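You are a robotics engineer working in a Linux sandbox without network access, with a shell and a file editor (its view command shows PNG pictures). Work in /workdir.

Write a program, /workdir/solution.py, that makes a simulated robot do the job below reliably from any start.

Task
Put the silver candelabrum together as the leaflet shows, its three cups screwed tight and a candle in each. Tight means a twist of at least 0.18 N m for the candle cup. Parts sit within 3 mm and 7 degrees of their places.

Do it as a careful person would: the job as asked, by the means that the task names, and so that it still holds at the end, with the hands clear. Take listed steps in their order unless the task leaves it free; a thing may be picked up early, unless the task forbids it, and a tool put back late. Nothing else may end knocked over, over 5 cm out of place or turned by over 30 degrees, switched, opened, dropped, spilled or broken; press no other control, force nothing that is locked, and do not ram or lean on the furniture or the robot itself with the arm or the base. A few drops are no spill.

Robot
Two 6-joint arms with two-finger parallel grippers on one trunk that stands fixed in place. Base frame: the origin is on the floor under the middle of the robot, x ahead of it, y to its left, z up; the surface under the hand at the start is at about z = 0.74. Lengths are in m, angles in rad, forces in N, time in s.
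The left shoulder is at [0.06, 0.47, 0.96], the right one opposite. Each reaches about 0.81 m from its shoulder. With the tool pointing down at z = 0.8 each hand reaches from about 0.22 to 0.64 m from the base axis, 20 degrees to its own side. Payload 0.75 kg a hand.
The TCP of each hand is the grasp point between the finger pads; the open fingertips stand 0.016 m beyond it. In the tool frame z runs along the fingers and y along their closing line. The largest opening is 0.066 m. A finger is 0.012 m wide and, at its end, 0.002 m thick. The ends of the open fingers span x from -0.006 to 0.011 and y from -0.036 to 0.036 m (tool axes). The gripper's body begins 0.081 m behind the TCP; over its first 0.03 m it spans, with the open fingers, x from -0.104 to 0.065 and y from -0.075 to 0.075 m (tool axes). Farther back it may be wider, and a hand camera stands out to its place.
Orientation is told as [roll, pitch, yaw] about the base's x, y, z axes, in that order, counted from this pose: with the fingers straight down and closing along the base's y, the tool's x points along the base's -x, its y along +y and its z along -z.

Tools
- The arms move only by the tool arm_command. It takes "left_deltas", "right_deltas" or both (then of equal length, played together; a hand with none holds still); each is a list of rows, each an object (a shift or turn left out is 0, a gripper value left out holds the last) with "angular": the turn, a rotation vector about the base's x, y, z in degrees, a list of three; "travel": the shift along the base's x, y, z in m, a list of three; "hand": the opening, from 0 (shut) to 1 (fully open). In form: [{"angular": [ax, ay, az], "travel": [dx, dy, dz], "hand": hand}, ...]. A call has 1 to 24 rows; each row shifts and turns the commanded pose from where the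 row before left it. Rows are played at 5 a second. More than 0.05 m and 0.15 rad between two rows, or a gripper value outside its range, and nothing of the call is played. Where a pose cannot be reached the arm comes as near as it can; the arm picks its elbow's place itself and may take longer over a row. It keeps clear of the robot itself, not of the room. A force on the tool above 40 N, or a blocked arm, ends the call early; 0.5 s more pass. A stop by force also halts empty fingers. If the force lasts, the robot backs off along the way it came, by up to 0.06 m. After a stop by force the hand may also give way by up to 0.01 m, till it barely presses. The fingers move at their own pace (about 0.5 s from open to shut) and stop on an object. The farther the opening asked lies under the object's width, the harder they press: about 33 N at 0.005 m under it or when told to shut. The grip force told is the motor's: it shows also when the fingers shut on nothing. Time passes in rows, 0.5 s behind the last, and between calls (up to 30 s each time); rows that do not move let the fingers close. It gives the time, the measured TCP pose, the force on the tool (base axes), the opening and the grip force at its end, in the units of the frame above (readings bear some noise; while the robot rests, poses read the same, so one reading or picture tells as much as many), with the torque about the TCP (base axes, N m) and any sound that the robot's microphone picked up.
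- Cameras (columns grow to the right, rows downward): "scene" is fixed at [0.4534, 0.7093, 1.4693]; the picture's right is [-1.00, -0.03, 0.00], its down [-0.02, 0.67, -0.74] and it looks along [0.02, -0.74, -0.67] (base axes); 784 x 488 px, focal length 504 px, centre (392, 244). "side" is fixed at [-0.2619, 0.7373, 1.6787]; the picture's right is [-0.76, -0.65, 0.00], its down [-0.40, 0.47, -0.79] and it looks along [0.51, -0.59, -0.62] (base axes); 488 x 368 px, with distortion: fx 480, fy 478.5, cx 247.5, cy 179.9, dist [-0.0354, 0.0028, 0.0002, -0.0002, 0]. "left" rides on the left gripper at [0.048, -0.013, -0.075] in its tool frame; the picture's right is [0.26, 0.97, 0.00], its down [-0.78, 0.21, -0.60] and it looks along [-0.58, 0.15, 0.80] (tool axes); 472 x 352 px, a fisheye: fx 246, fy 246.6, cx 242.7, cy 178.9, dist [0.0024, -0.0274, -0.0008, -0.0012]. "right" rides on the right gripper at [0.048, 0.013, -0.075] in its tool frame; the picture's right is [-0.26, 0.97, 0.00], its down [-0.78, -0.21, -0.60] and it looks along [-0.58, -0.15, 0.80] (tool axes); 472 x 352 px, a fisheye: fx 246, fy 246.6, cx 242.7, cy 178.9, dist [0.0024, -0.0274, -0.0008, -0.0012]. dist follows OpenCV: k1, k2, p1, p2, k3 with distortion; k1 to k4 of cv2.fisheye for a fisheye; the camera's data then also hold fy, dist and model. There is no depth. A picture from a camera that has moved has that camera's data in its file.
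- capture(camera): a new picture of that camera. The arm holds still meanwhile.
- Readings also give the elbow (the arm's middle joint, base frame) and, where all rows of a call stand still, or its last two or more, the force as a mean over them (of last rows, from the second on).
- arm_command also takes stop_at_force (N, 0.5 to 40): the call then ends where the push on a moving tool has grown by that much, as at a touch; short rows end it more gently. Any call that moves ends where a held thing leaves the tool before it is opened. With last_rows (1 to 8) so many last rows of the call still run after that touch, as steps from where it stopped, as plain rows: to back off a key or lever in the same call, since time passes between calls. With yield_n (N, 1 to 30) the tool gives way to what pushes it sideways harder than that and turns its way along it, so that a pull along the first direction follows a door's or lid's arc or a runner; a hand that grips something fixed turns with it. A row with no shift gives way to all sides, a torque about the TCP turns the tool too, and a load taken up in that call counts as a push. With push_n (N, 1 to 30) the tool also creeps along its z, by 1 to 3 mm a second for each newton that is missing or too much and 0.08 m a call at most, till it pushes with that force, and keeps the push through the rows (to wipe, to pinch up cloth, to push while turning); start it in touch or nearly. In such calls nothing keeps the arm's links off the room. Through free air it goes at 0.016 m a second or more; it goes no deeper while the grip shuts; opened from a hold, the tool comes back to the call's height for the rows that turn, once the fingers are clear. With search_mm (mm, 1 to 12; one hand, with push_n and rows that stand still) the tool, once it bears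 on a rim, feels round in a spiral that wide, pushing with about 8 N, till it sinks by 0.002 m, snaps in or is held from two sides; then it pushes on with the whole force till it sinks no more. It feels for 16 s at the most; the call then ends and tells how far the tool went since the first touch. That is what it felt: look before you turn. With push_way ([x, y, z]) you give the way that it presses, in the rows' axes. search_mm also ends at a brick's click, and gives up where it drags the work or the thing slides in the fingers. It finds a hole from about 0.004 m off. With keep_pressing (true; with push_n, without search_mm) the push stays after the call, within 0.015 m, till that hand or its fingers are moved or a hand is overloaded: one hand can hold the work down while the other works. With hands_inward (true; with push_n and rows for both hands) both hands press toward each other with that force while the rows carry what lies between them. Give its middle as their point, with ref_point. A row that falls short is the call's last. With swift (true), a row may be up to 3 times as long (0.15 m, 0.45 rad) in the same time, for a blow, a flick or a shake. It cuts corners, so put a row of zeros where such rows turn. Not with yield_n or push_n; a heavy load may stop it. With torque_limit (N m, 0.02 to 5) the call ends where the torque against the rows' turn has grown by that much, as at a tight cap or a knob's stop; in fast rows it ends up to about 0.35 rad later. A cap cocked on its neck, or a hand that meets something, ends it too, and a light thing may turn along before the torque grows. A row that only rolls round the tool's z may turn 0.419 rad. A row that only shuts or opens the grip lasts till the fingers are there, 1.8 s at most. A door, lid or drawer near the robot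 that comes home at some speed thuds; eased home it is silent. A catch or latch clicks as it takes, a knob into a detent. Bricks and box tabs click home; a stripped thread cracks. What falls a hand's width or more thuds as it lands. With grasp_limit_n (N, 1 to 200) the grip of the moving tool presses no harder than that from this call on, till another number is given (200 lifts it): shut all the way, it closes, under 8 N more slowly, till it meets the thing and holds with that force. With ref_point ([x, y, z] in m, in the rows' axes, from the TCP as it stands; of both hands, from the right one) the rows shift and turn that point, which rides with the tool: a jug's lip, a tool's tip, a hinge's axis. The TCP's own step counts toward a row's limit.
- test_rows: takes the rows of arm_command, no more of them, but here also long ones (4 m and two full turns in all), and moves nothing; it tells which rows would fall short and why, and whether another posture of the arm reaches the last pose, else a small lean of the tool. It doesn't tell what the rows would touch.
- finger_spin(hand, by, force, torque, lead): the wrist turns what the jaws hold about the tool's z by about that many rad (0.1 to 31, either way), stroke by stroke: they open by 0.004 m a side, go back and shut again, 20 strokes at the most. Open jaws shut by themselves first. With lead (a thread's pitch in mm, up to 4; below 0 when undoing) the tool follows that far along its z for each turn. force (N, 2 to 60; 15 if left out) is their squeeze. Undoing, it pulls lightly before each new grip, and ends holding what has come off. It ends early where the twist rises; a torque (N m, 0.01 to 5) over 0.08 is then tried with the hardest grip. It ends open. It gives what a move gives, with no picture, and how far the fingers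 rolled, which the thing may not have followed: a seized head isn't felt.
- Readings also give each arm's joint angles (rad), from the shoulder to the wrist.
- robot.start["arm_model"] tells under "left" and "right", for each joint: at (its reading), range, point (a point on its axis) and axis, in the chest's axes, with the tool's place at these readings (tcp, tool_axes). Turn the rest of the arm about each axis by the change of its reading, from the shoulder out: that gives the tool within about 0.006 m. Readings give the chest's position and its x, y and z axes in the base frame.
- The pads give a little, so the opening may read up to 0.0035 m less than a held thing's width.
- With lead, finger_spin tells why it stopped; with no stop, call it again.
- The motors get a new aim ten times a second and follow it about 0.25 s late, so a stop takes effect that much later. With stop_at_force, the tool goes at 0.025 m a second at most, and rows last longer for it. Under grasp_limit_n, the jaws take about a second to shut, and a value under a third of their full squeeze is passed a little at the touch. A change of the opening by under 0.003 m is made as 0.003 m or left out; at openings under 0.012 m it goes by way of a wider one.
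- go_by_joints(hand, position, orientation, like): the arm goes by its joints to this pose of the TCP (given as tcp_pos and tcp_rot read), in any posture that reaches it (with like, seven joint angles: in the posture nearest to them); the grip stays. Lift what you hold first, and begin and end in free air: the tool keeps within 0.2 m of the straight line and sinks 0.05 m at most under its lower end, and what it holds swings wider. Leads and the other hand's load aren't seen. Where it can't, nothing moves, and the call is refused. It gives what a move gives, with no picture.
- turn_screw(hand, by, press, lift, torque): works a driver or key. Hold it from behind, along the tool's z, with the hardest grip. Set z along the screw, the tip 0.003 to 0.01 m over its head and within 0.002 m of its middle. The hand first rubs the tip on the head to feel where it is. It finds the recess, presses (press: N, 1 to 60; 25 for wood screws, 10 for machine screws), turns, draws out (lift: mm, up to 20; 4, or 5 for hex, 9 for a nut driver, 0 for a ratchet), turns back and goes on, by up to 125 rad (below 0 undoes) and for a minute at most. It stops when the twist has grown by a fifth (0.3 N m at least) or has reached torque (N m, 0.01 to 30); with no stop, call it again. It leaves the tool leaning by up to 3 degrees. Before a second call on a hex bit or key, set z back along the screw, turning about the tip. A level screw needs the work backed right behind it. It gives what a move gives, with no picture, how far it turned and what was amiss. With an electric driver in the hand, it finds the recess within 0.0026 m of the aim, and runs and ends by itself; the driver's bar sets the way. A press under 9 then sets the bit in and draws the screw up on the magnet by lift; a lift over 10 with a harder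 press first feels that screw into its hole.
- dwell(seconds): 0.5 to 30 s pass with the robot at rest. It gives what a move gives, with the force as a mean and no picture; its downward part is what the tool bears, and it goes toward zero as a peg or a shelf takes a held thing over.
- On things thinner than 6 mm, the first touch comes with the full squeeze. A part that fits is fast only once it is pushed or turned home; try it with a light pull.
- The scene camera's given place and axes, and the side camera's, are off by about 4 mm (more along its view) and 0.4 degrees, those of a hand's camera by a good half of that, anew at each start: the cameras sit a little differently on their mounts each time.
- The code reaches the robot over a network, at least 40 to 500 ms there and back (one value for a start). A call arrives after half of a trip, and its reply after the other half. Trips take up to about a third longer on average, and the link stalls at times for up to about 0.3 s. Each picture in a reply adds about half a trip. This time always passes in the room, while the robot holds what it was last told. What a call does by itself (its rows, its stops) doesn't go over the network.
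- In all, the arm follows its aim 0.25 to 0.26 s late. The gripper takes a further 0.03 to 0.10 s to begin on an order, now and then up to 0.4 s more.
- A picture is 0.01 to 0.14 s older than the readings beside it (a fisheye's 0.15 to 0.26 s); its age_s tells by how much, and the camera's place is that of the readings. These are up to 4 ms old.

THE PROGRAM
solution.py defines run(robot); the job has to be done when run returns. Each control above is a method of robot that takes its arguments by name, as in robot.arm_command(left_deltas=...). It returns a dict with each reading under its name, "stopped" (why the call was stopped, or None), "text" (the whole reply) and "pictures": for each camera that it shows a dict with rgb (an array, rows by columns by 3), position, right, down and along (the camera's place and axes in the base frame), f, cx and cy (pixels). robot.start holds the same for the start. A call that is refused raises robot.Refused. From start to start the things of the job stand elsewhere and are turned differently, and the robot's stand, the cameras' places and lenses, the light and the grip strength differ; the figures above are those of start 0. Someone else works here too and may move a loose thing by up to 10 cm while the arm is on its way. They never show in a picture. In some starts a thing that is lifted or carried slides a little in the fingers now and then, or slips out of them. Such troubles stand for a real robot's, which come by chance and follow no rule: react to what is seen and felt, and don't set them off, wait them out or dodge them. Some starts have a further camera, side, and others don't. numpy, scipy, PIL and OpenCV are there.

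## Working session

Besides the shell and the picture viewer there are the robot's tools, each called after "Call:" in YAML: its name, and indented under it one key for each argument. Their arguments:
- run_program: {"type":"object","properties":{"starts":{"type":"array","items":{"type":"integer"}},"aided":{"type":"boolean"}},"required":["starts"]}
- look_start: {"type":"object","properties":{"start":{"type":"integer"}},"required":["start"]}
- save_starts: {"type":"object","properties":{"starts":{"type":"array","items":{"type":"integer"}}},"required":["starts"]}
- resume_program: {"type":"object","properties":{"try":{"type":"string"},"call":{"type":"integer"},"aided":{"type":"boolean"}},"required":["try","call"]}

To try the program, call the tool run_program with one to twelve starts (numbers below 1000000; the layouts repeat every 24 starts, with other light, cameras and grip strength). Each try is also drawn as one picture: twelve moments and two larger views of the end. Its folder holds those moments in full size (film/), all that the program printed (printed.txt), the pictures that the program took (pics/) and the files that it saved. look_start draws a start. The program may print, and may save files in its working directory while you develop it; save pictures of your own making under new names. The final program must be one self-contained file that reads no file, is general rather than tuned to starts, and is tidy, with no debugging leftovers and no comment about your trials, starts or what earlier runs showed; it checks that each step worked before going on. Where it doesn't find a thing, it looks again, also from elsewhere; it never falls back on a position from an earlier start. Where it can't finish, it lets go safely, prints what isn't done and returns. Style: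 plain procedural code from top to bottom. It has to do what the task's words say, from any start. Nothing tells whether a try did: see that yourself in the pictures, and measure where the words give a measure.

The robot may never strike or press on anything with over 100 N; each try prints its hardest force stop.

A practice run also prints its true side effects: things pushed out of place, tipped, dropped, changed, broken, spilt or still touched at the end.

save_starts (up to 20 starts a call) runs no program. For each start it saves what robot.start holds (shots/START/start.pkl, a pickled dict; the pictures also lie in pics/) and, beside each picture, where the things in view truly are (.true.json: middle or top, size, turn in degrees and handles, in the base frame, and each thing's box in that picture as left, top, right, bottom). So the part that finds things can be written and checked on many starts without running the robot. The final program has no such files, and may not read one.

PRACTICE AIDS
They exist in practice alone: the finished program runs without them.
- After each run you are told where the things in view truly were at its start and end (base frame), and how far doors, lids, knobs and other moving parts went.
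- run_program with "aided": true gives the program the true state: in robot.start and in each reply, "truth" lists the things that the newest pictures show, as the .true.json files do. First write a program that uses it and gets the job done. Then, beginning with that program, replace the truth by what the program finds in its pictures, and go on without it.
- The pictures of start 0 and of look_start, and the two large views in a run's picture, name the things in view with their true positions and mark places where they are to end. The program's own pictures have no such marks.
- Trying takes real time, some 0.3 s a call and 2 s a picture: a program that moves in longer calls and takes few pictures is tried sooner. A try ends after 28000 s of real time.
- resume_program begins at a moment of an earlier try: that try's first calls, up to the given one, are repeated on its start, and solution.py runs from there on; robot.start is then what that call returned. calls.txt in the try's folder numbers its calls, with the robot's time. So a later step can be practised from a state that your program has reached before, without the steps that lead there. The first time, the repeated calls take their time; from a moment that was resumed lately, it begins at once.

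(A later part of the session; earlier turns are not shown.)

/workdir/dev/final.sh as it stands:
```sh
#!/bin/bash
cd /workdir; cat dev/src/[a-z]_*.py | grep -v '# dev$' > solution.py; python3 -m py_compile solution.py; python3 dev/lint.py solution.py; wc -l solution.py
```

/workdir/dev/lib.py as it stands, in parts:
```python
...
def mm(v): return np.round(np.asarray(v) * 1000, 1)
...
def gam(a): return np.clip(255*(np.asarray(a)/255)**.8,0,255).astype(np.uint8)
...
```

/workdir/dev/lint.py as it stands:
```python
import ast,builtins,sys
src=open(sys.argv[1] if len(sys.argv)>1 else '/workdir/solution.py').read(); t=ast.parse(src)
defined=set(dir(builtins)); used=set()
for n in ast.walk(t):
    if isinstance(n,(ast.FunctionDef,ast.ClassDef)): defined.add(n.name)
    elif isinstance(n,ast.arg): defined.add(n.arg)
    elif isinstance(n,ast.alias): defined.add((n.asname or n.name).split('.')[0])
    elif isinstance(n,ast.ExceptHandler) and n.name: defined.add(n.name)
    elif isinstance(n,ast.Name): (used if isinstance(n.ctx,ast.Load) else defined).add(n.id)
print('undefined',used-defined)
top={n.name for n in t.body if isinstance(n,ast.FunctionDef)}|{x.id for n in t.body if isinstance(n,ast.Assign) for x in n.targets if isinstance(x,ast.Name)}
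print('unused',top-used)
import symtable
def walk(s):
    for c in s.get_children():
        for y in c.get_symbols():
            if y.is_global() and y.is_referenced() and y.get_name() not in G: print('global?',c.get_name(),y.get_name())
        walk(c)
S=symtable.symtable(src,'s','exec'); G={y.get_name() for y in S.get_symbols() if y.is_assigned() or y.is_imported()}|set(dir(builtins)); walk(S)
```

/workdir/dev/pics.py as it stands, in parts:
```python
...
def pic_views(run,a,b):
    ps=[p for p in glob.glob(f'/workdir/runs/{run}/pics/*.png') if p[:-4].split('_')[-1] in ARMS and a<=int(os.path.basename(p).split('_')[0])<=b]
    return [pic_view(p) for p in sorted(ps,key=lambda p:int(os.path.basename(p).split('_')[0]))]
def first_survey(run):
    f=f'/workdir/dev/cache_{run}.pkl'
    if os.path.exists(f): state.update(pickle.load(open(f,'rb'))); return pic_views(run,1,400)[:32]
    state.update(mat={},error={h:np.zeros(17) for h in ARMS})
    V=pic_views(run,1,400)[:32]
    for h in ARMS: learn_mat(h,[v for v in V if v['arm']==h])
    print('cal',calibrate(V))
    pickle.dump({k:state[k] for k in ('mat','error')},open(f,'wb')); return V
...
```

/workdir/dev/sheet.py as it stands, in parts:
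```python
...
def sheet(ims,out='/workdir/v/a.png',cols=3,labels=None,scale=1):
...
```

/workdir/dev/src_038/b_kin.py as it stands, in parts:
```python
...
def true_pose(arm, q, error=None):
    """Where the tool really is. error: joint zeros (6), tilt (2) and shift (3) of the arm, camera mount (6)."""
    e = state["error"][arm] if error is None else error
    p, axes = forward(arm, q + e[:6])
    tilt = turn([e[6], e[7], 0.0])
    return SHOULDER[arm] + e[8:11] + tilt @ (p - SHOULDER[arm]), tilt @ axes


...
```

View /workdir/v/a.png

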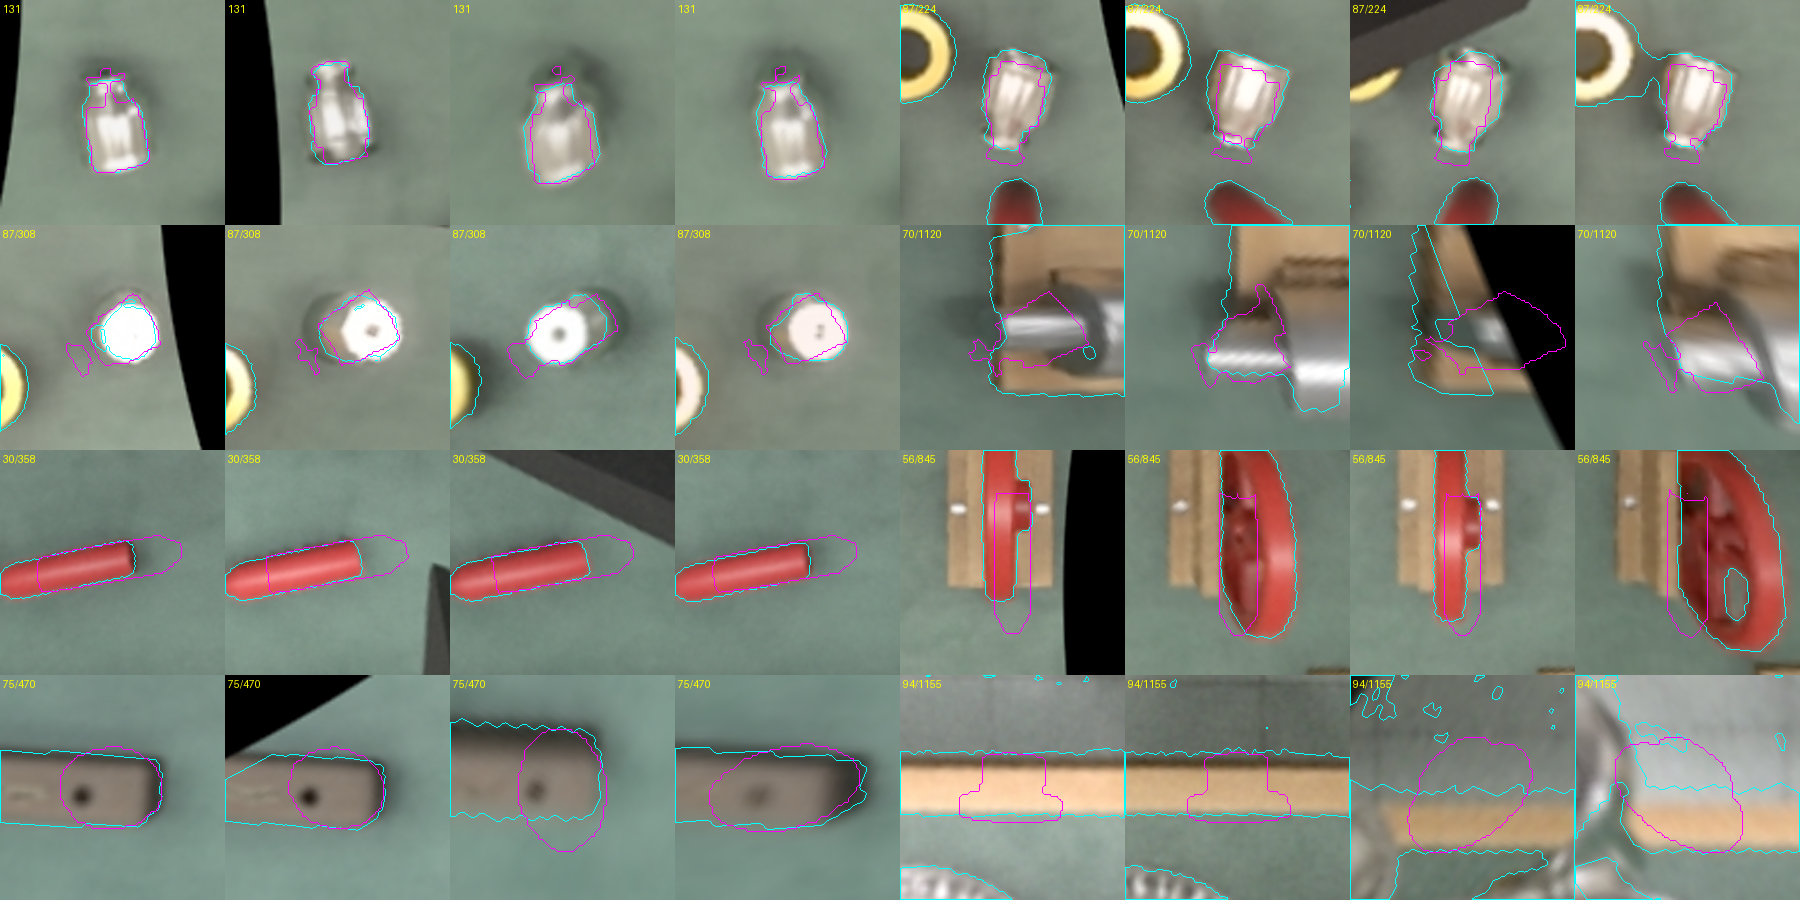

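```bash
cd /workdir; cat > /tmp/a.py <<'E'
exec(open('/workdir/dev/pics.py').read())
first_survey('038_start138')
V=pic_views('038_start138',288,322)+pic_views('038_start138',405,425)
V=[v for v in V if v['n'] not in (288,)]
sheet([gam(v['rgb']) for v in V],labels=[v['n'] for v in V],cols=4,scale=1)
for v in V: print(v['n'], v['q'], mm(true_pose('left',v['q'])[0]), true_pose('left',v['q'])[1].T.round(2).tolist())
E
python3 /tmp/a.py
```

```text
calibrate 1638 [0.5 0.9 1.5] 0.56
calibrate 2189 [0.5 0.8 1.4] 0.58
calibrate 3200 [0.5 0.9 1.5] 0.6
calibrate 3302 [0.5 0.9 1.5] 0.6
cal 0.000872182644131138
292 [-0.1166  0.6178  1.67   -0.8734  0.5847 -1.6876] [571.  324.  809.1] [[0.5, -0.65, 0.58], [-0.8, -0.6, 0.0], [0.35, -0.46, -0.82]]
300 [-0.6829  1.0153  0.9679 -1.619   1.4649 -2.7508] [382.3 -54.5 943.5] [[0.84, -0.54, -0.0], [-0.0, -0.01, 1.0], [-0.54, -0.84, -0.01]]
302 [-0.8859  0.6099  1.7924 -2.5633  0.9192 -1.9716] [367.2 -53.5 946.4] [[0.97, 0.22, 0.0], [-0.0, -0.01, 1.0], [0.22, -0.97, -0.01]]
304 [-0.7409  0.7481  1.5177 -1.971   1.1437 -2.3809] [374.  -51.4 944.6] [[0.99, -0.17, 0.0], [-0.0, -0.01, 1.0], [-0.17, -0.99, -0.01]]
312 [-0.6894  1.0625  0.8645 -1.6028  1.5182 -2.7998] [378.3 -57.4 947.5] [[0.81, -0.59, 0.0], [-0.0, 0.0, 1.0], [-0.59, -0.81, -0.0]]
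315 [-0.9765  0.5985  1.8303 -2.8692  0.8829 -1.78  ] [360.  -60.5 944.9] [[0.93, 0.37, -0.0], [0.01, -0.0, 1.0], [0.37, -0.93, -0.0]]
317 [-0.738   0.7685  1.4617 -1.9132  1.1794 -2.4332] [370.9 -55.  948.7] [[0.97, -0.23, 0.0], [-0.0, -0.0, 1.0], [-0.23, -0.97, -0.0]]
322 [-0.1208  0.6485  1.6176 -0.7504  0.6364 -1.8147] [570.2 325.4 800.4] [[0.53, -0.67, 0.52], [-0.8, -0.6, 0.03], [0.29, -0.44, -0.85]]
408 [-0.1849  0.6772  1.4417 -0.3523  0.8084 -2.2071] [576.7 321.2 811.9] [[0.56, -0.75, 0.34], [-0.8, -0.59, 0.01], [0.19, -0.28, -0.94]]
415 [-0.6806  1.0685  0.8562 -1.587   1.5259 -2.7992] [381.5 -53.5 944.1] [[0.81, -0.59, 0.01], [-0.01, -0.01, 1.0], [-0.59, -0.81, -0.01]]
417 [-0.9595  0.5975  1.8317 -2.8354  0.8875 -1.8007] [363.9 -57.  944.9] [[0.93, 0.36, -0.0], [0.0, -0.0, 1.0], [0.36, -0.93, -0.01]]
419 [-0.6951  0.9045  1.197  -1.7159  1.3481 -2.6142] [378.9 -53.6 944.6] [[0.91, -0.42, 0.0], [-0.0, -0.0, 1.0], [-0.42, -0.91, -0.0]]
```

View /workdir/v/a.png

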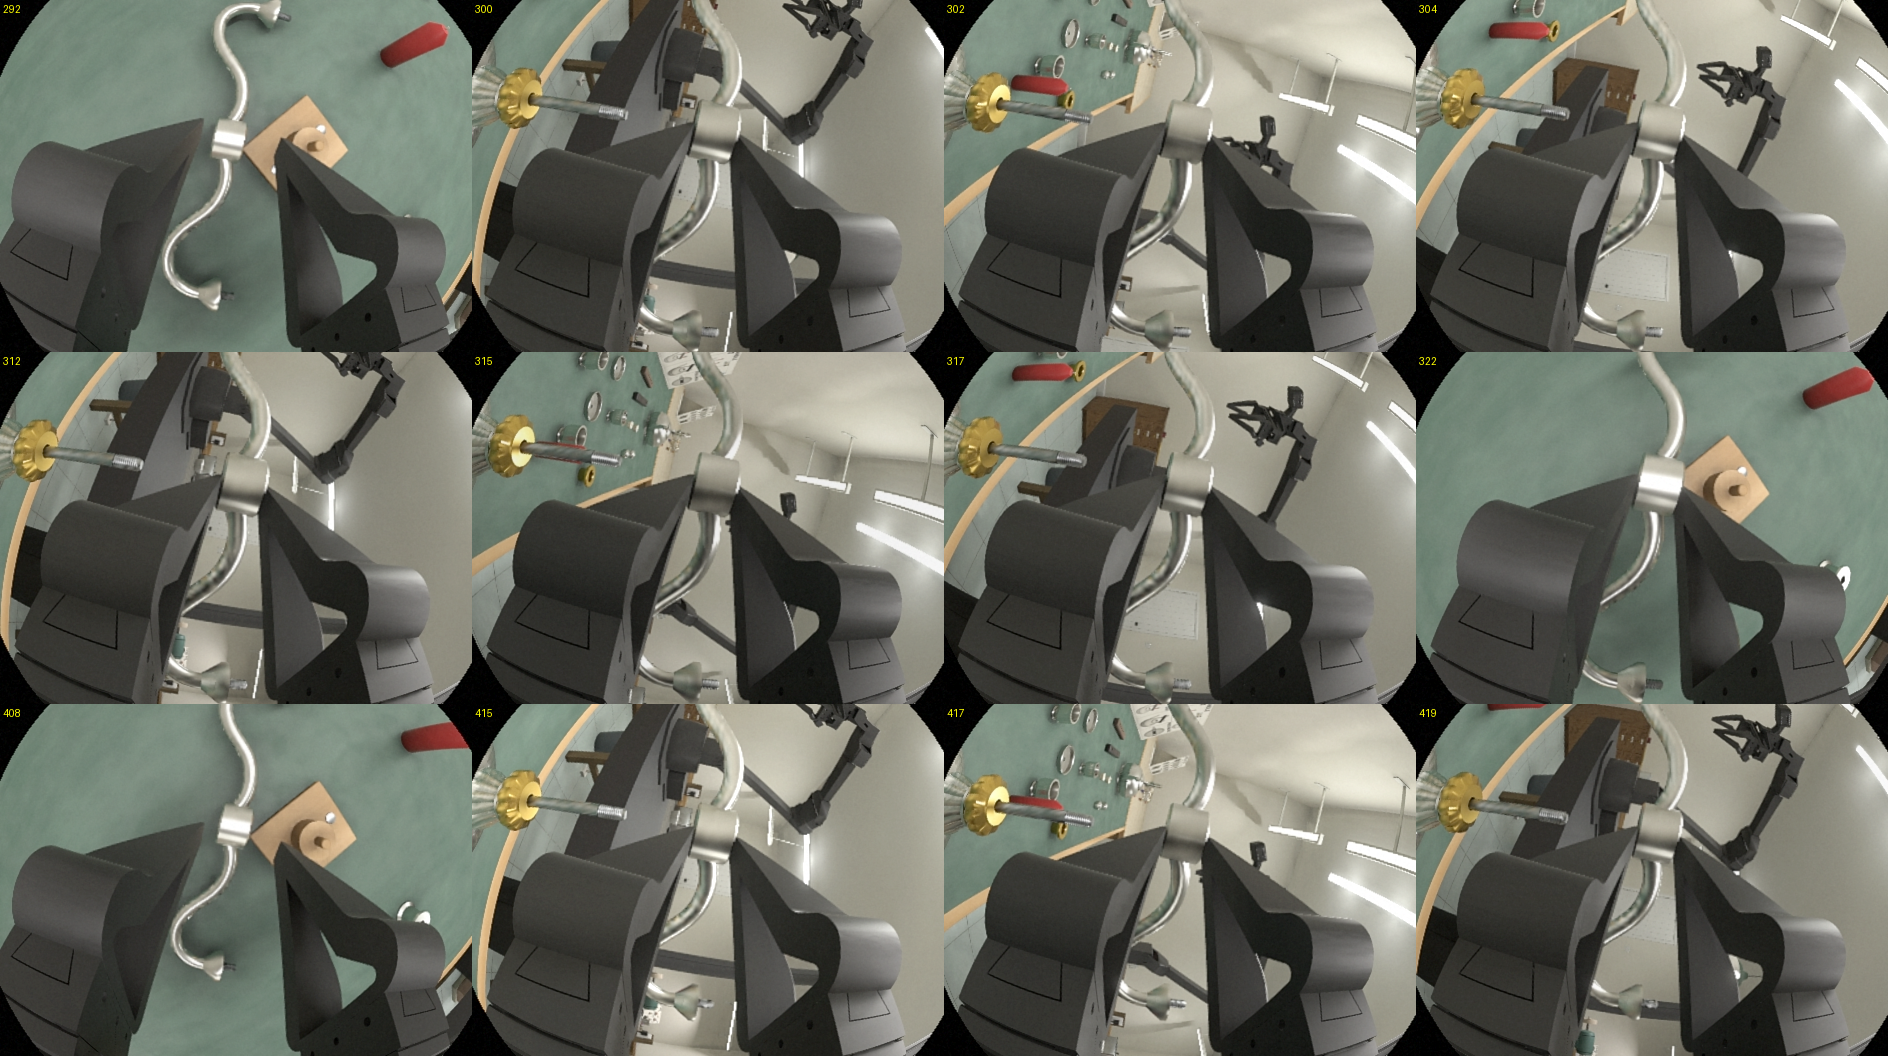

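```bash
cd /workdir; cat > solution.py <<'E'
def show(tag, r):
    print(tag, {k: r[k] for k in r if k.startswith("left_") or k in ("t", "stopped")})
def run(robot):
    show("start", robot.start)
    robot.capture(camera="left"); robot.capture(camera="scene")
    for k in range(6):
        r = robot.arm_command(left_deltas=[{"travel": [0, 0, -0.002]}, {}])
        show(k, r)
        robot.capture(camera="left")
        if r["stopped"]: break
    robot.capture(camera="scene")
E
sed -n 253,292p runs/038_start138/calls.txt | tr '\n' ';'
```

```text
253 502.7 s arm_command;254 502.8 s capture;255 504.1 s arm_command;256 505.5 s arm_command;257 506.9 s arm_command;258 508.0 s arm_command;259 511.0 s arm_command;260 515.2 s arm_command;261 515.2 s capture;262 518.3 s arm_command;263 518.3 s capture;264 520.5 s arm_command;265 520.6 s capture;266 522.0 s arm_command;267 523.3 s arm_command;268 525.0 s arm_command;269 525.8 s arm_command;270 527.7 s arm_command;271 529.3 s arm_command;272 531.5 s arm_command;273 531.5 s capture;274 535.0 s arm_command;275 535.0 s capture;276 537.6 s arm_command;277 537.7 s capture;278 539.0 s go_by_joints;279 539.8 s go_by_joints;280 541.2 s arm_command;281 545.8 s arm_command;282 545.8 s capture;283 547.1 s arm_command;284 548.6 s arm_command;285 550.0 s arm_command;286 550.9 s arm_command;287 551.9 s arm_command;288 553.5 s arm_command;289 555.2 s arm_command;290 557.0 s arm_command;291 560.1 s arm_command;292 565.3 s arm_command;
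```

Call:
resume_program:
  try: "038_start138"
  call: 398

```text
start 138: the program ran to its end; ended at 760 s after 15 calls; force stops 0; side effects: cand branch is still touched; picture: runs/039_start138/film.png
truly, at the start (base frame, m): candelabrum foot middle [0.493, 0.007, 0.822], turned -84.0 degrees; reel collar middle [0.468, 0.171, 0.748], turned -151.0 degrees; fluted stem middle [0.375, -0.084, 0.764], turned 39.0 degrees; gilt knop middle [0.429, 0.292, 0.749], turned 173.0 degrees; silver branch middle [0.586, 0.315, 0.753], turned 128.0 degrees; plain riser middle [0.427, 0.237, 0.753], turned -2.0 degrees; drip pan middle [0.608, -0.043, 0.745], turned -2.0 degrees; gilt nozzle middle [0.325, -0.387, 0.751], turned -96.0 degrees; red candle middle [0.555, 0.148, 0.779], turned -102.0 degrees; drip pan middle [0.463, -0.118, 0.745], turned 180.0 degrees; gilt nozzle middle [0.625, -0.115, 0.751], turned -108.0 degrees; red candle middle [0.367, -0.234, 0.779], turned -17.0 degrees; drip pan middle [0.54, -0.426, 0.745], turned -107.0 degrees; gilt nozzle middle [0.533, -0.131, 0.751], turned -47.0 degrees; red candle middle [0.67, -0.278, 0.779], turned 61.0 degrees; candle cup middle [0.388, -0.289, 0.758], turned 36.0 degrees
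truly, at the end (base frame, m): candelabrum foot middle [0.376, -0.074, 0.818], turned -48.0 degrees; reel collar middle [0.375, -0.073, 0.773], turned 134.0 degrees; fluted stem middle [0.375, -0.074, 0.805], turned -90.0 degrees; gilt knop middle [0.376, -0.074, 0.838], turned -83.0 degrees; silver branch middle [0.372, -0.074, 0.903], turned 132.0 degrees; plain riser middle [0.427, 0.237, 0.753], turned -2.0 degrees; drip pan middle [0.608, -0.043, 0.745], turned -2.0 degrees; gilt nozzle middle [0.325, -0.387, 0.751], turned -96.0 degrees; red candle middle [0.555, 0.148, 0.779], turned -102.0 degrees; drip pan middle [0.445, -0.367, 0.745], turned -30.0 degrees; gilt nozzle middle [0.625, -0.115, 0.751], turned -108.0 degrees; red candle middle [0.367, -0.234, 0.779], turned -17.0 degrees; drip pan middle [0.54, -0.426, 0.745], turned -107.0 degrees; gilt nozzle middle [0.533, -0.131, 0.751], turned -47.0 degrees; red candle middle [0.67, -0.278, 0.779], turned 61.0 degrees; candle cup middle [0.388, -0.289, 0.758], turned 36.0 degrees
start {'stopped': None, 't': 753.5, 'left_tcp_pos': [0.3847, -0.0494, 0.9144], 'left_tcp_rot': [1.534, 0.005, 2.702], 'left_contact_force': [-7.2, 4.0, 3.4], 'left_ft_torque': [0.09, -0.05, -0.01], 'left_grip_width': 0.0176, 'left_finger_force': 27.2, 'left_joint angles': [0.691, 0.956, 0.0, 1.189, 1.679, 1.339, 2.553], 'left_elbow': [0.2749, 0.2919, 1.0841]}
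0 {'stopped': None, 't': 754.6, 'left_tcp_pos': [0.3848, -0.0486, 0.9127], 'left_tcp_rot': [1.538, 0.005, 2.702], 'left_contact_force': [-6.3, 4.4, 5.7], 'left_ft_torque': [-0.03, 0.03, -0.06], 'left_grip_width': 0.0176, 'left_finger_force': 26.6, 'left_joint angles': [0.689, 0.96, 0.0, 1.189, 1.681, 1.344, 2.55], 'left_elbow': [0.2759, 0.2919, 1.0829]}
1 {'stopped': None, 't': 755.7, 'left_tcp_pos': [0.385, -0.0485, 0.9118], 'left_tcp_rot': [1.538, 0.005, 2.702], 'left_contact_force': [-5.7, 5.7, 5.1], 'left_ft_torque': [-0.04, 0.02, 0.03], 'left_grip_width': 0.0176, 'left_finger_force': 27.0, 'left_joint angles': [0.689, 0.963, 0.0, 1.187, 1.682, 1.344, 2.548], 'left_elbow': [0.2759, 0.2919, 1.0829]}
2 {'stopped': None, 't': 756.7, 'left_tcp_pos': [0.3853, -0.0484, 0.9107], 'left_tcp_rot': [1.539, 0.007, 2.702], 'left_contact_force': [-8.9, 6.7, 6.3], 'left_ft_torque': [-0.03, -0.02, 0.02], 'left_grip_width': 0.0176, 'left_finger_force': 26.6, 'left_joint angles': [0.689, 0.965, 0.0, 1.187, 1.682, 1.344, 2.543], 'left_elbow': [0.277, 0.292, 1.082]}
3 {'stopped': None, 't': 757.8, 'left_tcp_pos': [0.3857, -0.0486, 0.9098], 'left_tcp_rot': [1.541, 0.007, 2.704], 'left_contact_force': [-8.9, 7.8, 7.5], 'left_ft_torque': [0.1, -0.08, 0.13], 'left_grip_width': 0.0176, 'left_finger_force': 27.1, 'left_joint angles': [0.689, 0.969, 0.0, 1.187, 1.686, 1.344, 2.541], 'left_elbow': [0.2771, 0.291, 1.081]}
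4 {'stopped': None, 't': 758.8, 'left_tcp_pos': [0.3859, -0.0489, 0.909], 'left_tcp_rot': [1.543, 0.01, 2.703], 'left_contact_force': [-7.2, 5.6, 7.1], 'left_ft_torque': [0.0, 0.01, 0.02], 'left_grip_width': 0.0176, 'left_finger_force': 26.7, 'left_joint angles': [0.689, 0.972, 0.0, 1.183, 1.688, 1.346, 2.536], 'left_elbow': [0.2769, 0.291, 1.0801]}
5 {'stopped': None, 't': 759.9, 'left_tcp_pos': [0.3859, -0.0489, 0.9087], 'left_tcp_rot': [1.543, 0.014, 2.703], 'left_contact_force': [-7.2, 5.7, 8.1], 'left_ft_torque': [0.0, 0.0, 0.03], 'left_grip_width': 0.0176, 'left_finger_force': 26.9, 'left_joint angles': [0.689, 0.972, 0.0, 1.183, 1.689, 1.346, 2.532], 'left_elbow': [0.2769, 0.291, 1.0801]}
```

```bash
cd /workdir; bash dev/final.sh; ls runs/039_start138/pics; cat > /tmp/a.py <<'E'
exec(open('/workdir/dev/pics.py').read())
ps=sorted(glob.glob('/workdir/runs/039_start138/pics/*_left.png'),key=lambda p:int(os.path.basename(p).split('_')[0]))[-7:]
ims=[cv2.resize(gam(cv2.imread(p)[40:220,130:330,::-1]),None,fx=2.3,fy=2.3,interpolation=cv2.INTER_CUBIC) for p in ps]
sheet(ims,labels=[os.path.basename(p) for p in ps],cols=4,scale=1)
E
python3 /tmp/a.py
```

```text
undefined set()
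unused {'run'}
2265 solution.py
446_left.json
446_left.png
447_scene.json
447_scene.png
449_left.json
449_left.png
451_left.json
451_left.png
453_left.json
453_left.png
455_left.json
455_left.png
457_left.json
457_left.png
459_left.json
459_left.png
460_scene.json
460_scene.png
```

View /workdir/v/a.png

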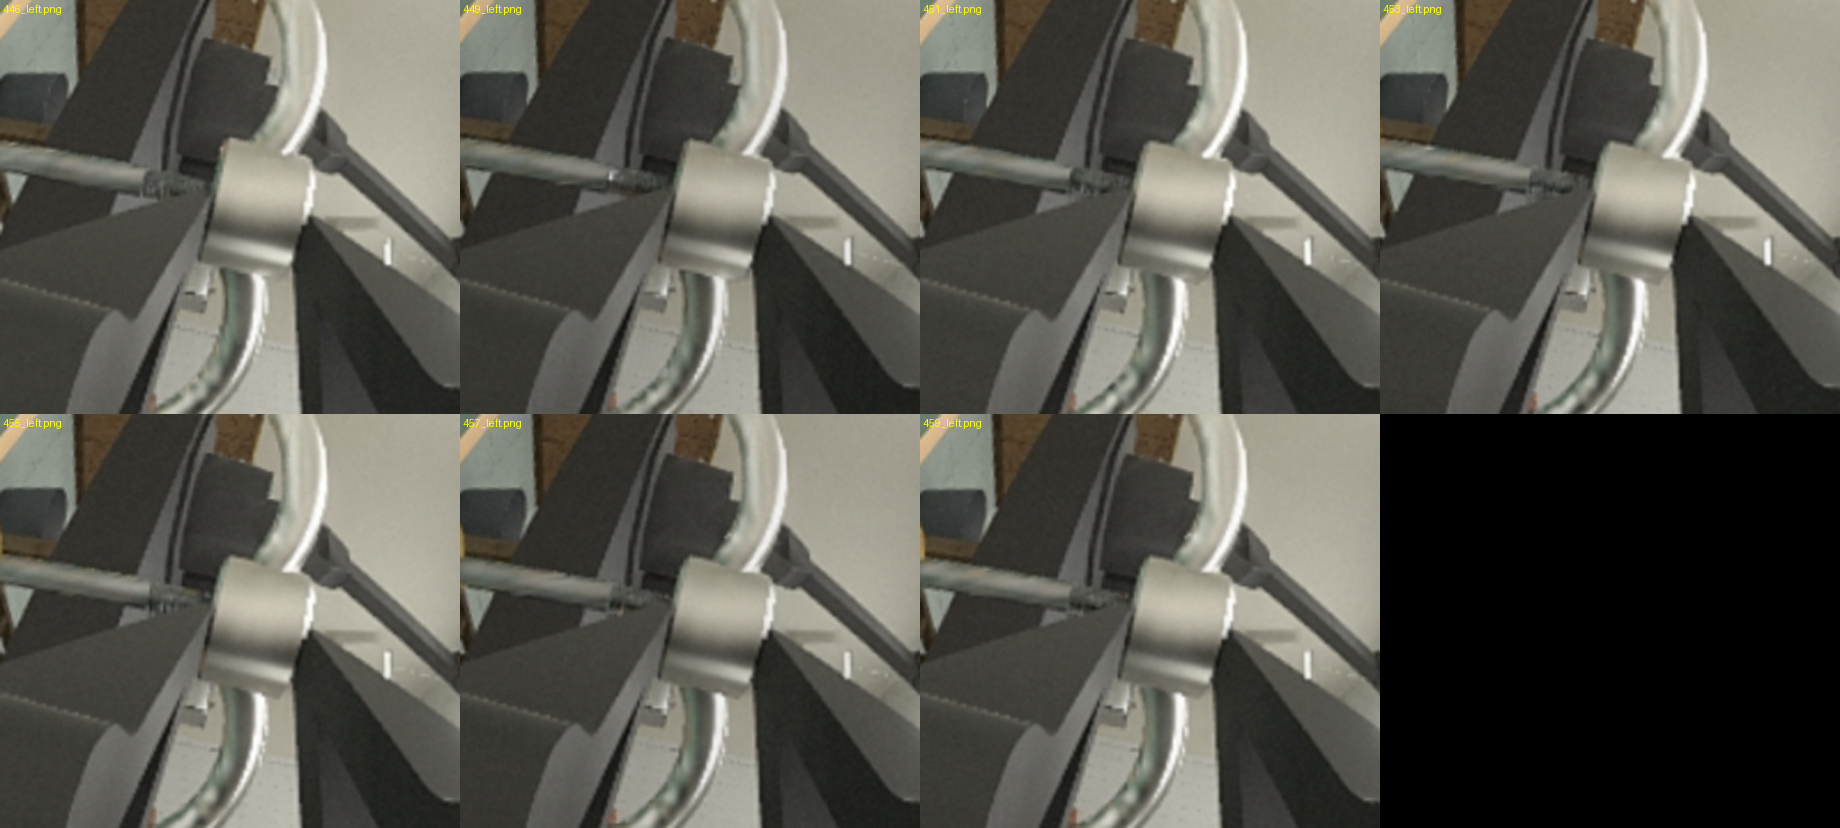

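```bash
cd /workdir; cat dev/src/b_kin.py dev/src/d_see.py dev/src/e_shape.py
```

```text
# ---------------------------------------------------------------- arm geometry

SHOULDER = {"left": np.array([0.06, 0.47, 0.96]), "right": np.array([0.06, -0.47, 0.96])}
UPPER_ARM = np.array([0.0596, 0.0, 0.3])
FOREARM = 0.3
HAND = 0.1997
DOWN = np.diag([-1.0, 1.0, -1.0])
JOINT_LOW = np.array([-2.9, -1.6, 0.38, -2.95, 0.26, -2.95])
JOINT_HIGH = np.array([2.9, 1.212, 2.7, 2.95, 2.14, 2.95])
MOUNT = {"left": (np.array([0.0477, -0.01255, -0.0751]), turn([-0.5439, -0.4187, 1.2648])),
         "right": (np.array([0.0477, 0.01273, -0.0744]), turn([-0.4483, -0.5824, 1.7599]))}


def attitude(azimuth, lean=0.0, roll=0.0):
    """Fingers down, leaning toward an azimuth, then rolled about their own axis."""
    return rot_z(azimuth) @ rot_y(-lean) @ DOWN @ rot_z(roll)


def bearing(arm, p):
    return float(np.arctan2(p[1] - SHOULDER[arm][1], p[0] - SHOULDER[arm][0]))


def links(arm, q):
    """Elbow, wrist and the tool's axes at these joint angles."""
    upper = rot_z(q[0]) @ rot_y(q[1])
    fore = upper @ rot_y(q[2])
    elbow = SHOULDER[arm] + upper @ UPPER_ARM
    return elbow, elbow + FOREARM * fore[:, 2], fore @ rot_z(q[3]) @ rot_y(q[4]) @ rot_z(q[5])


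def forward(arm, q):
    _, wrist, axes = links(arm, q)
    return wrist + HAND * axes[:, 2], axes


def inverse(arm, p, axes):
    """Joint angles for a pose, elbow up; None if the wrist can't get there."""
    w = p - HAND * axes[:, 2] - SHOULDER[arm]
    upper, crank = np.linalg.norm(UPPER_ARM), np.arctan2(UPPER_ARM[0], UPPER_ARM[2])
    cosine = (w @ w - upper ** 2 - FOREARM ** 2) / (2 * upper * FOREARM)
    if cosine > 1:
        return None
    bend = np.arccos(cosine)
    yaw = np.arctan2(w[1], w[0])
    pitch = np.arctan2(np.hypot(w[0], w[1]), w[2]) - np.arctan2(FOREARM * np.sin(bend), upper + FOREARM * cosine)
    m = (rot_z(yaw) @ rot_y(pitch + bend)).T @ axes
    return np.array([yaw, pitch - crank, bend + crank, np.arctan2(m[1, 2], m[0, 2]),
                     np.arccos(np.clip(m[2, 2], -1, 1)), np.arctan2(m[2, 1], -m[2, 0])])


def true_pose(arm, q, error=None):
    """Where the tool really is. error: joint zeros (6), tilt (2) and shift (3) of the arm, camera mount (6)."""
    e = state["error"][arm] if error is None else error
    p, axes = forward(arm, q + e[:6])
    tilt = turn([e[6], e[7], 0.0])
    return SHOULDER[arm] + e[8:11] + tilt @ (p - SHOULDER[arm]), tilt @ axes


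def true_camera(arm, q, error=None):
    e = state["error"][arm] if error is None else error
    p, axes = true_pose(arm, q, e)
    return p + axes @ (MOUNT[arm][0] + e[14:17]), axes @ turn(e[11:14]) @ MOUNT[arm][1]


def joints_for(arm, p, axes, slack=0.0):
    """Joint readings at which the tool is really at this pose; None near a limit or a singular posture."""
    e = state["error"][arm]
    tilt = turn([e[6], e[7], 0.0])
    q = inverse(arm, SHOULDER[arm] + tilt.T @ (p - SHOULDER[arm] - e[8:11]), tilt.T @ axes)
    if q is None:
        return None
    q = q - e[:6]
    return q if (q > JOINT_LOW - slack).all() and (q < JOINT_HIGH + slack).all() else None


# ---------------------------------------------------------------- pictures

FINGER_TIP = np.array([[x, y, z] for z, xs, ys in ((0.016, (-0.003, 0.008), (0.0005, 0.002)),
                                                   (-0.034, (-0.018, 0.021), (0.001, 0.018)),
                                                   (-0.060, (-0.024, 0.028), (0.0015, 0.018)))
                       for x in xs for y in ys])
KNUCKLE = np.array([[x, y, z] for z, xs, ys in ((-0.033, (-0.018, 0.019), (0.002, 0.026)),
                                                (-0.044, (-0.020, 0.027), (0.002, 0.028)),
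                                                (-0.072, (-0.024, 0.028), (0.002, 0.032)))
                    for x in xs for y in ys])


def project(view, points):
    x, y, z = np.moveaxis((points - view["origin"]) @ view["axes"], -1, 0)
    fx, fy, cx, cy, k1, k2, k3, k4 = view["lens"]
    radius = np.hypot(x, y) + 1e-12
    angle = np.minimum(np.arctan2(radius, z), 1.5)
    square = angle * angle
    scale = angle * (1 + square * (k1 + square * (k2 + square * (k3 + square * k4)))) / radius
    return np.stack([fx * scale * x + cx, fy * scale * y + cy], -1)


def sample(image, pixels):
    flat = pixels.reshape(-1, 2).astype(np.float32)
    padded = np.concatenate([flat, np.zeros((512 - len(flat) % 512, 2), np.float32)]).reshape(-1, 512, 2)
    values = cv2.remap(image.astype(np.float32, copy=False), padded, None, cv2.INTER_LINEAR)
    return values.reshape(-1, *image.shape[2:])[:len(flat)].reshape(*pixels.shape[:-1], *image.shape[2:])


def blurred(view, sigma):
    return cv2.GaussianBlur(view["rgb"].astype(np.float32), (0, 0), sigma)


def within_lens(view):
    mask = np.zeros(view["rgb"].shape[:2], np.uint8)
    cv2.circle(mask, (int(view["lens"][2]), int(view["lens"][3])), 244, 1, -1)
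    mask[:4] = mask[-4:] = mask[:, :4] = mask[:, -4:] = 0
    return mask.astype(np.float32)


def clear_of_fingers(view, width):
    """The pixels that show neither the fingers nor the lens's dark corners."""
    mask = np.ones(view["rgb"].shape[:2], np.uint8)
    p, axes = true_pose(view["arm"], view["q"])
    for side in (1, -1):
        for corners in (FINGER_TIP, KNUCKLE):
            corners = (corners + [0, width / 2, 0]) * [1, side, 1]
            between = (corners[:, None, None] + np.linspace(0, 1, 5)[:, None] * (corners - corners[:, None])[:, :, None])
            pixels = project(view, p + between.reshape(-1, 3) @ axes.T)
            cv2.fillConvexPoly(mask, cv2.convexHull(np.round(pixels).astype(np.int32)), 0)
    return cv2.erode(mask, np.ones((5, 5), np.uint8)) * within_lens(view)


def make_view(arm, picture):
    view = {"arm": arm, "q": read_joints(arm), "rgb": picture["rgb"],
            "lens": (picture["f"], picture["fy"], picture["cx"], picture["cy"], *picture["dist"][:4])}
    view["origin"], view["axes"] = true_camera(arm, view["q"])
    view["clear"] = clear_of_fingers(view, opening(arm))
    return view


def take_view(arm):
    return logged(make_view(arm, state["robot"].capture(camera=arm)["pictures"][arm]))  # dev
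    return make_view(arm, state["robot"].capture(camera=arm)["pictures"][arm])

# ---------------------------------------------------------------- the parts' shapes

# Half sections in mm as (radius, height): up the outside, then down the inside.
SECTION = {
    "foot": [(62.3, 0), (62.3, 3), (57, 7), (43, 14), (20.3, 23), (20.3, 26), (3, 26), (3, 163.5), (0, 163.5), (0, 0)],
    "collar": [(17.6, 0), (18.2, 3.5), (12, 7), (12, 9), (18.2, 12.5), (17.6, 16), (3.4, 16), (3.4, 0)],
    "stem": [(11, 0), (16, 5), (18.8, 12), (19.2, 19), (17.5, 27), (14, 37), (11, 44), (12, 45), (12, 48),
             (3.4, 48), (3.4, 0)],
    "knop": [(10.2, 0), (14.5, 4), (16.2, 9), (14.5, 14), (10.2, 18), (3.4, 18), (3.4, 0)],
    "riser": [(11.7, 0), (12.2, 2), (8.8, 5), (8.8, 21), (12.2, 24), (11.7, 26), (3.4, 26), (3.4, 0)],
    "pan": [(22, 0), (26, 3), (26.5, 10), (24.3, 10), (23, 3), (3.4, 2), (3.4, 0)],
    "cup": [(11.5, 0), (11.5, 2), (8, 6), (14, 11), (16.8, 19), (17.3, 36), (13.7, 36), (13.2, 15), (3, 13), (3, 0)],
    "nozzle": [(12.3, 0), (12.3, 16), (19.6, 16), (20, 19), (19.6, 22), (11.7, 22), (10.8, 20.5), (10.8, 0)],
    "candle": [(9.3, 0), (10.1, 16), (10.1, 42), (10.1, 67), (4, 78), (0, 78), (0, 0)],
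    "hub": [(12.5, -9), (12.5, 9), (3.4, 9), (3.4, -9)],
    "rod": [(3, 0), (3, 29.2), (2.2, 30), (0, 30), (0, 0)],
    "seat": [(4, 0), (12, 12), (12, 13), (3, 13), (3, 24.5), (0, 24.5), (0, 0)],
}
# The corners of each section that show as sharp rings.
RINGS = {"foot": (1, 5), "collar": (0, 5, 6, 7), "stem": (0, 8, 9, 10), "knop": (0, 4, 5, 6), "riser": (0, 5, 6, 7),
         "pan": (0, 2, 3, 5), "cup": (0, 5, 6), "nozzle": (0, 4, 5), "candle": (0,), "hub": (0, 1), "rod": (2,), "seat": (2,)}
SLENDER = ("rod", "seat", "candle")
TUBE = np.array([(13, 2), (18, 2.9), (25, 3.5), (33, 2.3), (40, -0.8), (48, -6.2), (55.6, -12.8), (62.5, -18), (70, -21.6),
                 (78, -22.9), (86.3, -21.2), (93.3, -16.3), (98.2, -9), (100, -1)]) / 1000
TUBE_RADIUS = 0.0045
SPAN = 0.1


def section(kind):
    return np.array(SECTION[kind], float) / 1000


def height(kind):
    return section(kind)[:, 1].max()


def radius(kind):
    return section(kind)[:, 0].max()


@functools.cache
def solid(kind):
    """The section drawn at four pixels to the mm, a little thinned."""
    image = np.zeros((800, 280), np.uint8)
    cv2.fillPoly(image, [np.round(section(kind) * 4000 + [0, 60]).astype(np.int32)], 1)
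    return cv2.erode(image, np.ones((5, 5), np.uint8)).astype(np.float32)


def unhidden(kind, points, eye):
    reach = np.linspace(0.0015, 2.2 * radius(kind) + 0.5 * height(kind), 40)
    rays = points[:, None] + reach[:, None] * unit(eye - points)[:, None]
    pixels = np.stack([np.hypot(rays[..., 0], rays[..., 1]), rays[..., 2] + 0.015], -1) * 4000
    return sample(solid(kind), pixels).max(1) < 0.5


def round_edges(kind, eye, flanks):
    """Points, tangents and outward directions of the edges that a turned part shows to an eye, in its own axes."""
    corners = section(kind)
    found = []
    for index in RINGS[kind]:
        r, z = corners[index]
        if not flanks and z < corners[RINGS[kind], 1].max() - 0.009 and kind != "foot":
            continue
        angles = np.linspace(0, 2 * np.pi, int(np.clip(r * 2400, 12, 64)), endpoint=False)
        out = np.stack([np.cos(angles), np.sin(angles), 0 * angles], 1)
        outer = kind == "foot" or index <= np.argmax(corners[:, 1])
        found.append((r * out + z * UP, np.cross(UP, out), out if outer else -out))
    last = np.argmax(corners[:, 1]) if flanks else 0
    for (r0, z0), (r1, z1) in zip(corners[:last], corners[1:last + 1]):
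        length = np.hypot(r1 - r0, z1 - z0)
        count = int(length / 0.0025) + 1
        along = (np.arange(count) + 0.5) / count
        r, z = r0 + along * (r1 - r0), z0 + along * (z1 - z0)
        cosine = (r + (r1 - r0) / (z1 - z0 + 1e-9) * (eye[2] - z)) / (np.hypot(eye[0], eye[1]) + 1e-9)
        seen = np.abs(cosine) < 0.95
        for side in (1, -1):
            angles = np.arctan2(eye[1], eye[0]) + side * np.arccos(cosine[seen])
            out = np.stack([np.cos(angles), np.sin(angles), 0 * angles], 1)
            found.append((r[seen, None] * out + z[seen, None] * UP, ((r1 - r0) * out + (z1 - z0) * UP) / length, out))
    points, tangents, outward = (np.concatenate(column) for column in zip(*found))
    seen = unhidden(kind, points, eye)
    return points[seen], tangents[seen], outward[seen]


def branch_edges(eye, flanks):
    found = [round_edges("hub", eye, True)]
    for side in (1, -1):
        end = np.array([side * SPAN, 0, 0])
        points, tangents, outward = round_edges("seat", eye - end, flanks)
        found.append((points + end, tangents, outward))
        line = np.insert(TUBE, 1, 0, axis=1) * [side, 1, 1]
        middle, along = (line[2:] + line[1:-1]) / 2, unit(line[2:] - line[1:-1])
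        across = unit(np.cross(along, eye - middle))
        found += [(middle + TUBE_RADIUS * out, along, out) for out in (across, -across)]
    return tuple(np.concatenate(column) for column in zip(*found))


def find_edges(view, points, tangents, outward, window):
    """Search across each predicted edge. Gives the pixels found, the normals and how marked each edge is."""
    pixels = project(view, points)
    along = unit(project(view, points + 1e-4 * tangents) - pixels)
    normals = np.stack([along[:, 1], -along[:, 0]], 1)
    normals *= np.where(((project(view, points + 1e-4 * outward) - pixels) * normals).sum(1) < 0, -1, 1)[:, None]
    steps = np.arange(-window - 1.75, window + 1.76, 0.25)
    lines = pixels[:, None] + steps[:, None] * normals[:, None]
    colours = (sample(view["rgb"], lines + 0.6 * along[:, None]) + sample(view["rgb"], lines - 0.6 * along[:, None])) / 2
    fall = colours[:, :-6] - colours[:, 6:]
    strength = np.linalg.norm(fall, axis=2) / (np.linalg.norm(colours, axis=2).mean(1, keepdims=True) + 40)
    strength *= np.where(fall[..., 0] > 0.5 * fall[..., 1], 1.0, 0.4)
    steps = steps[3:-3]
    peaks = (strength >= np.roll(strength, 1, 1)) & (strength >= np.roll(strength, -1, 1)) & (np.abs(steps) <= window)
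    merit = peaks * np.sqrt(strength) * np.exp(-0.5 * (steps / window) ** 2)
    best = merit.argmax(1)
    top = strength[np.arange(len(best)), best] * (merit.max(1) > 0)
    weights = np.maximum(strength - 0.7 * top[:, None], 0) * (np.abs(steps - steps[best, None]) < 1.1)
    offsets = (weights * steps).sum(1) / (weights.sum(1) + 1e-9)
    return pixels + offsets[:, None] * normals, normals, top ** 2 / (top ** 2 + 0.08 ** 2)


def outline(view, kind, p, axes, flanks):
    eye = (view["origin"] - p) @ axes
    return branch_edges(eye, flanks) if kind == "branch" else round_edges(kind, eye, flanks or kind in SLENDER)


def visible_edges(view, kind, p, axes, flanks):
    points, tangents, outward = outline(view, kind, p, axes, flanks)
    clear = sample(view["clear"], project(view, p + points @ axes.T)) > 0.99
    return points[clear], tangents[clear], outward[clear]


def contrasts(view):
    """Per pixel, how the colour changes with direction, relative to the brightness: the terms xx, xy and yy."""
    if "contrasts" not in view:
        level = np.linalg.norm(blurred(view, 2.5), axis=2, keepdims=True) + 40
        y, x = (slope / level for slope in np.gradient(blurred(view, 0.8), axis=(0, 1)))
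        view["contrasts"] = np.dstack([(x * x).sum(2), (x * y).sum(2), (y * y).sum(2)]).astype(np.float32)
    return view["contrasts"]


def edge_scores(views, kind, pose, shifts, flanks=False):
    """For each shift of a pose, the share of the part's outline that lies along edges in the views."""
    marks, count = 0.0, 0.0
    for view in views:
        points, tangents, _ = outline(view, kind, *pose, flanks)
        placed = pose[0] + shifts[:, None] + points @ pose[1].T
        pixels = project(view, placed)
        x, y = np.moveaxis(unit(project(view, placed + 1e-4 * tangents @ pose[1].T) - pixels), -1, 0)
        xx, xy, yy = np.moveaxis(sample(contrasts(view), pixels), -1, 0)
        marked, clear = np.maximum((xx - yy) * (y * y - x * x) - 4 * xy * x * y, 0), sample(view["clear"], pixels)
        marks, count = marks + (clear * marked / (marked + 0.025 ** 2)).sum(1), count + clear.sum(1)
    return marks / (count + 0.3 * np.max(count) + 5)


def fit(views, kind, pose, freedom, slack=0.004, flanks=False):
    """Move a part's outline onto the edges in the views.

    freedom: rows of (shift, turn about the part's origin) in the base's axes, each one standard deviation long.
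    slack: how far off the pose may be. Returns the pose, the share of the outline confirmed and its count of points.
    """
    x = np.zeros(len(freedom) + 1)

    def posed(values):
        step = values[:-1] @ freedom
        return pose[0] + step[:3], turn(step[3:]) @ pose[1]

    share, count = 0.0, 0
    for narrowing in (1.0, 0.6, 0.3, 0.0, 0.0):
        poses = [posed(x)] + [posed(x + 0.01 * step) for step in np.eye(len(x))[:-1]]
        p, axes = poses[0]
        rows = []
        for view in views:
            points, tangents, outward = visible_edges(view, kind, p, axes, flanks)
            if len(points) < 6:
                continue
            window = float(np.clip(narrowing * slack * view["lens"][0] / np.linalg.norm(view["origin"] - p), 1.5, 16))
            found, normals, marked = find_edges(view, p + points @ axes.T, tangents @ axes.T, outward @ axes.T, window)
            misses = np.array([((project(view, a + points @ b.T) - found) * normals).sum(1) for a, b in poses])
            slopes = np.c_[(misses[1:] - misses[0]).T / 0.01, np.full(len(points), 0.25)]
            rows.append((misses[0] + 0.25 * x[-1], slopes, marked, np.full(len(points), window)))
        if not rows:
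            return pose, 0.0, 0
        misses, slopes, marked, windows = (np.concatenate(column) for column in zip(*rows))
        step = np.zeros(len(x))
        for spread in (0.8, 0.5, 0.3, 0.3):
            weights = marked / (1 + ((misses + slopes @ step) / (spread * windows)) ** 2) ** 2
            step = -np.linalg.solve(slopes.T * weights @ slopes + np.eye(len(x)), slopes.T * weights @ misses + x)
        x += step
        share, count = float(np.mean(marked * np.exp(-((misses + slopes @ step) / 0.8) ** 2))), len(misses)
    return posed(x), share, count


def loose(shift, spin=(0, 0, 0), axes=np.eye(3), about=np.zeros(3)):
    """Freedom to shift along and turn about some axes, the turns through a point measured from the part's origin."""
    rows = [np.r_[size * axis, 0, 0, 0] for size, axis in zip(shift, axes.T) if size]
    rows += [size * np.r_[np.cross(about, axis), axis] for size, axis in zip(spin, axes.T) if size]
    return np.array(rows)


def shifts_within(reach, axes=np.eye(3), step=0.001):
    """A grid of shifts up to a reach along each of some axes."""
    lines = [np.arange(-round(r / step), round(r / step) + 1) * step for r in reach]
    return np.stack(np.meshgrid(*lines), -1).reshape(-1, 3) @ axes.T


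def locate(views, kind, pose, shifts, freedom, flanks=False):
    """Fit a part from the most promising shifts of a pose. Returns the best pose and the share of it confirmed."""
    scores = edge_scores(views, kind, pose, shifts, flanks) - 2 * np.linalg.norm(shifts, axis=1).clip(0, 0.015)
    fits = []
    for _ in range(3):
        best = scores.argmax()
        found, share, count = fit(views, kind, (pose[0] + shifts[best], pose[1]), freedom, 0.0015, flanks)
        fits.append((scores[best] + share, found, share * min(count / 20, 1)))
        scores[np.linalg.norm(shifts - shifts[best], axis=1) < 0.0025] = -1
    _, found, share = max(fits, key=lambda option: option[0])
    keep(views, kind, pose, found, share, count)  # dev
    return found, share
```

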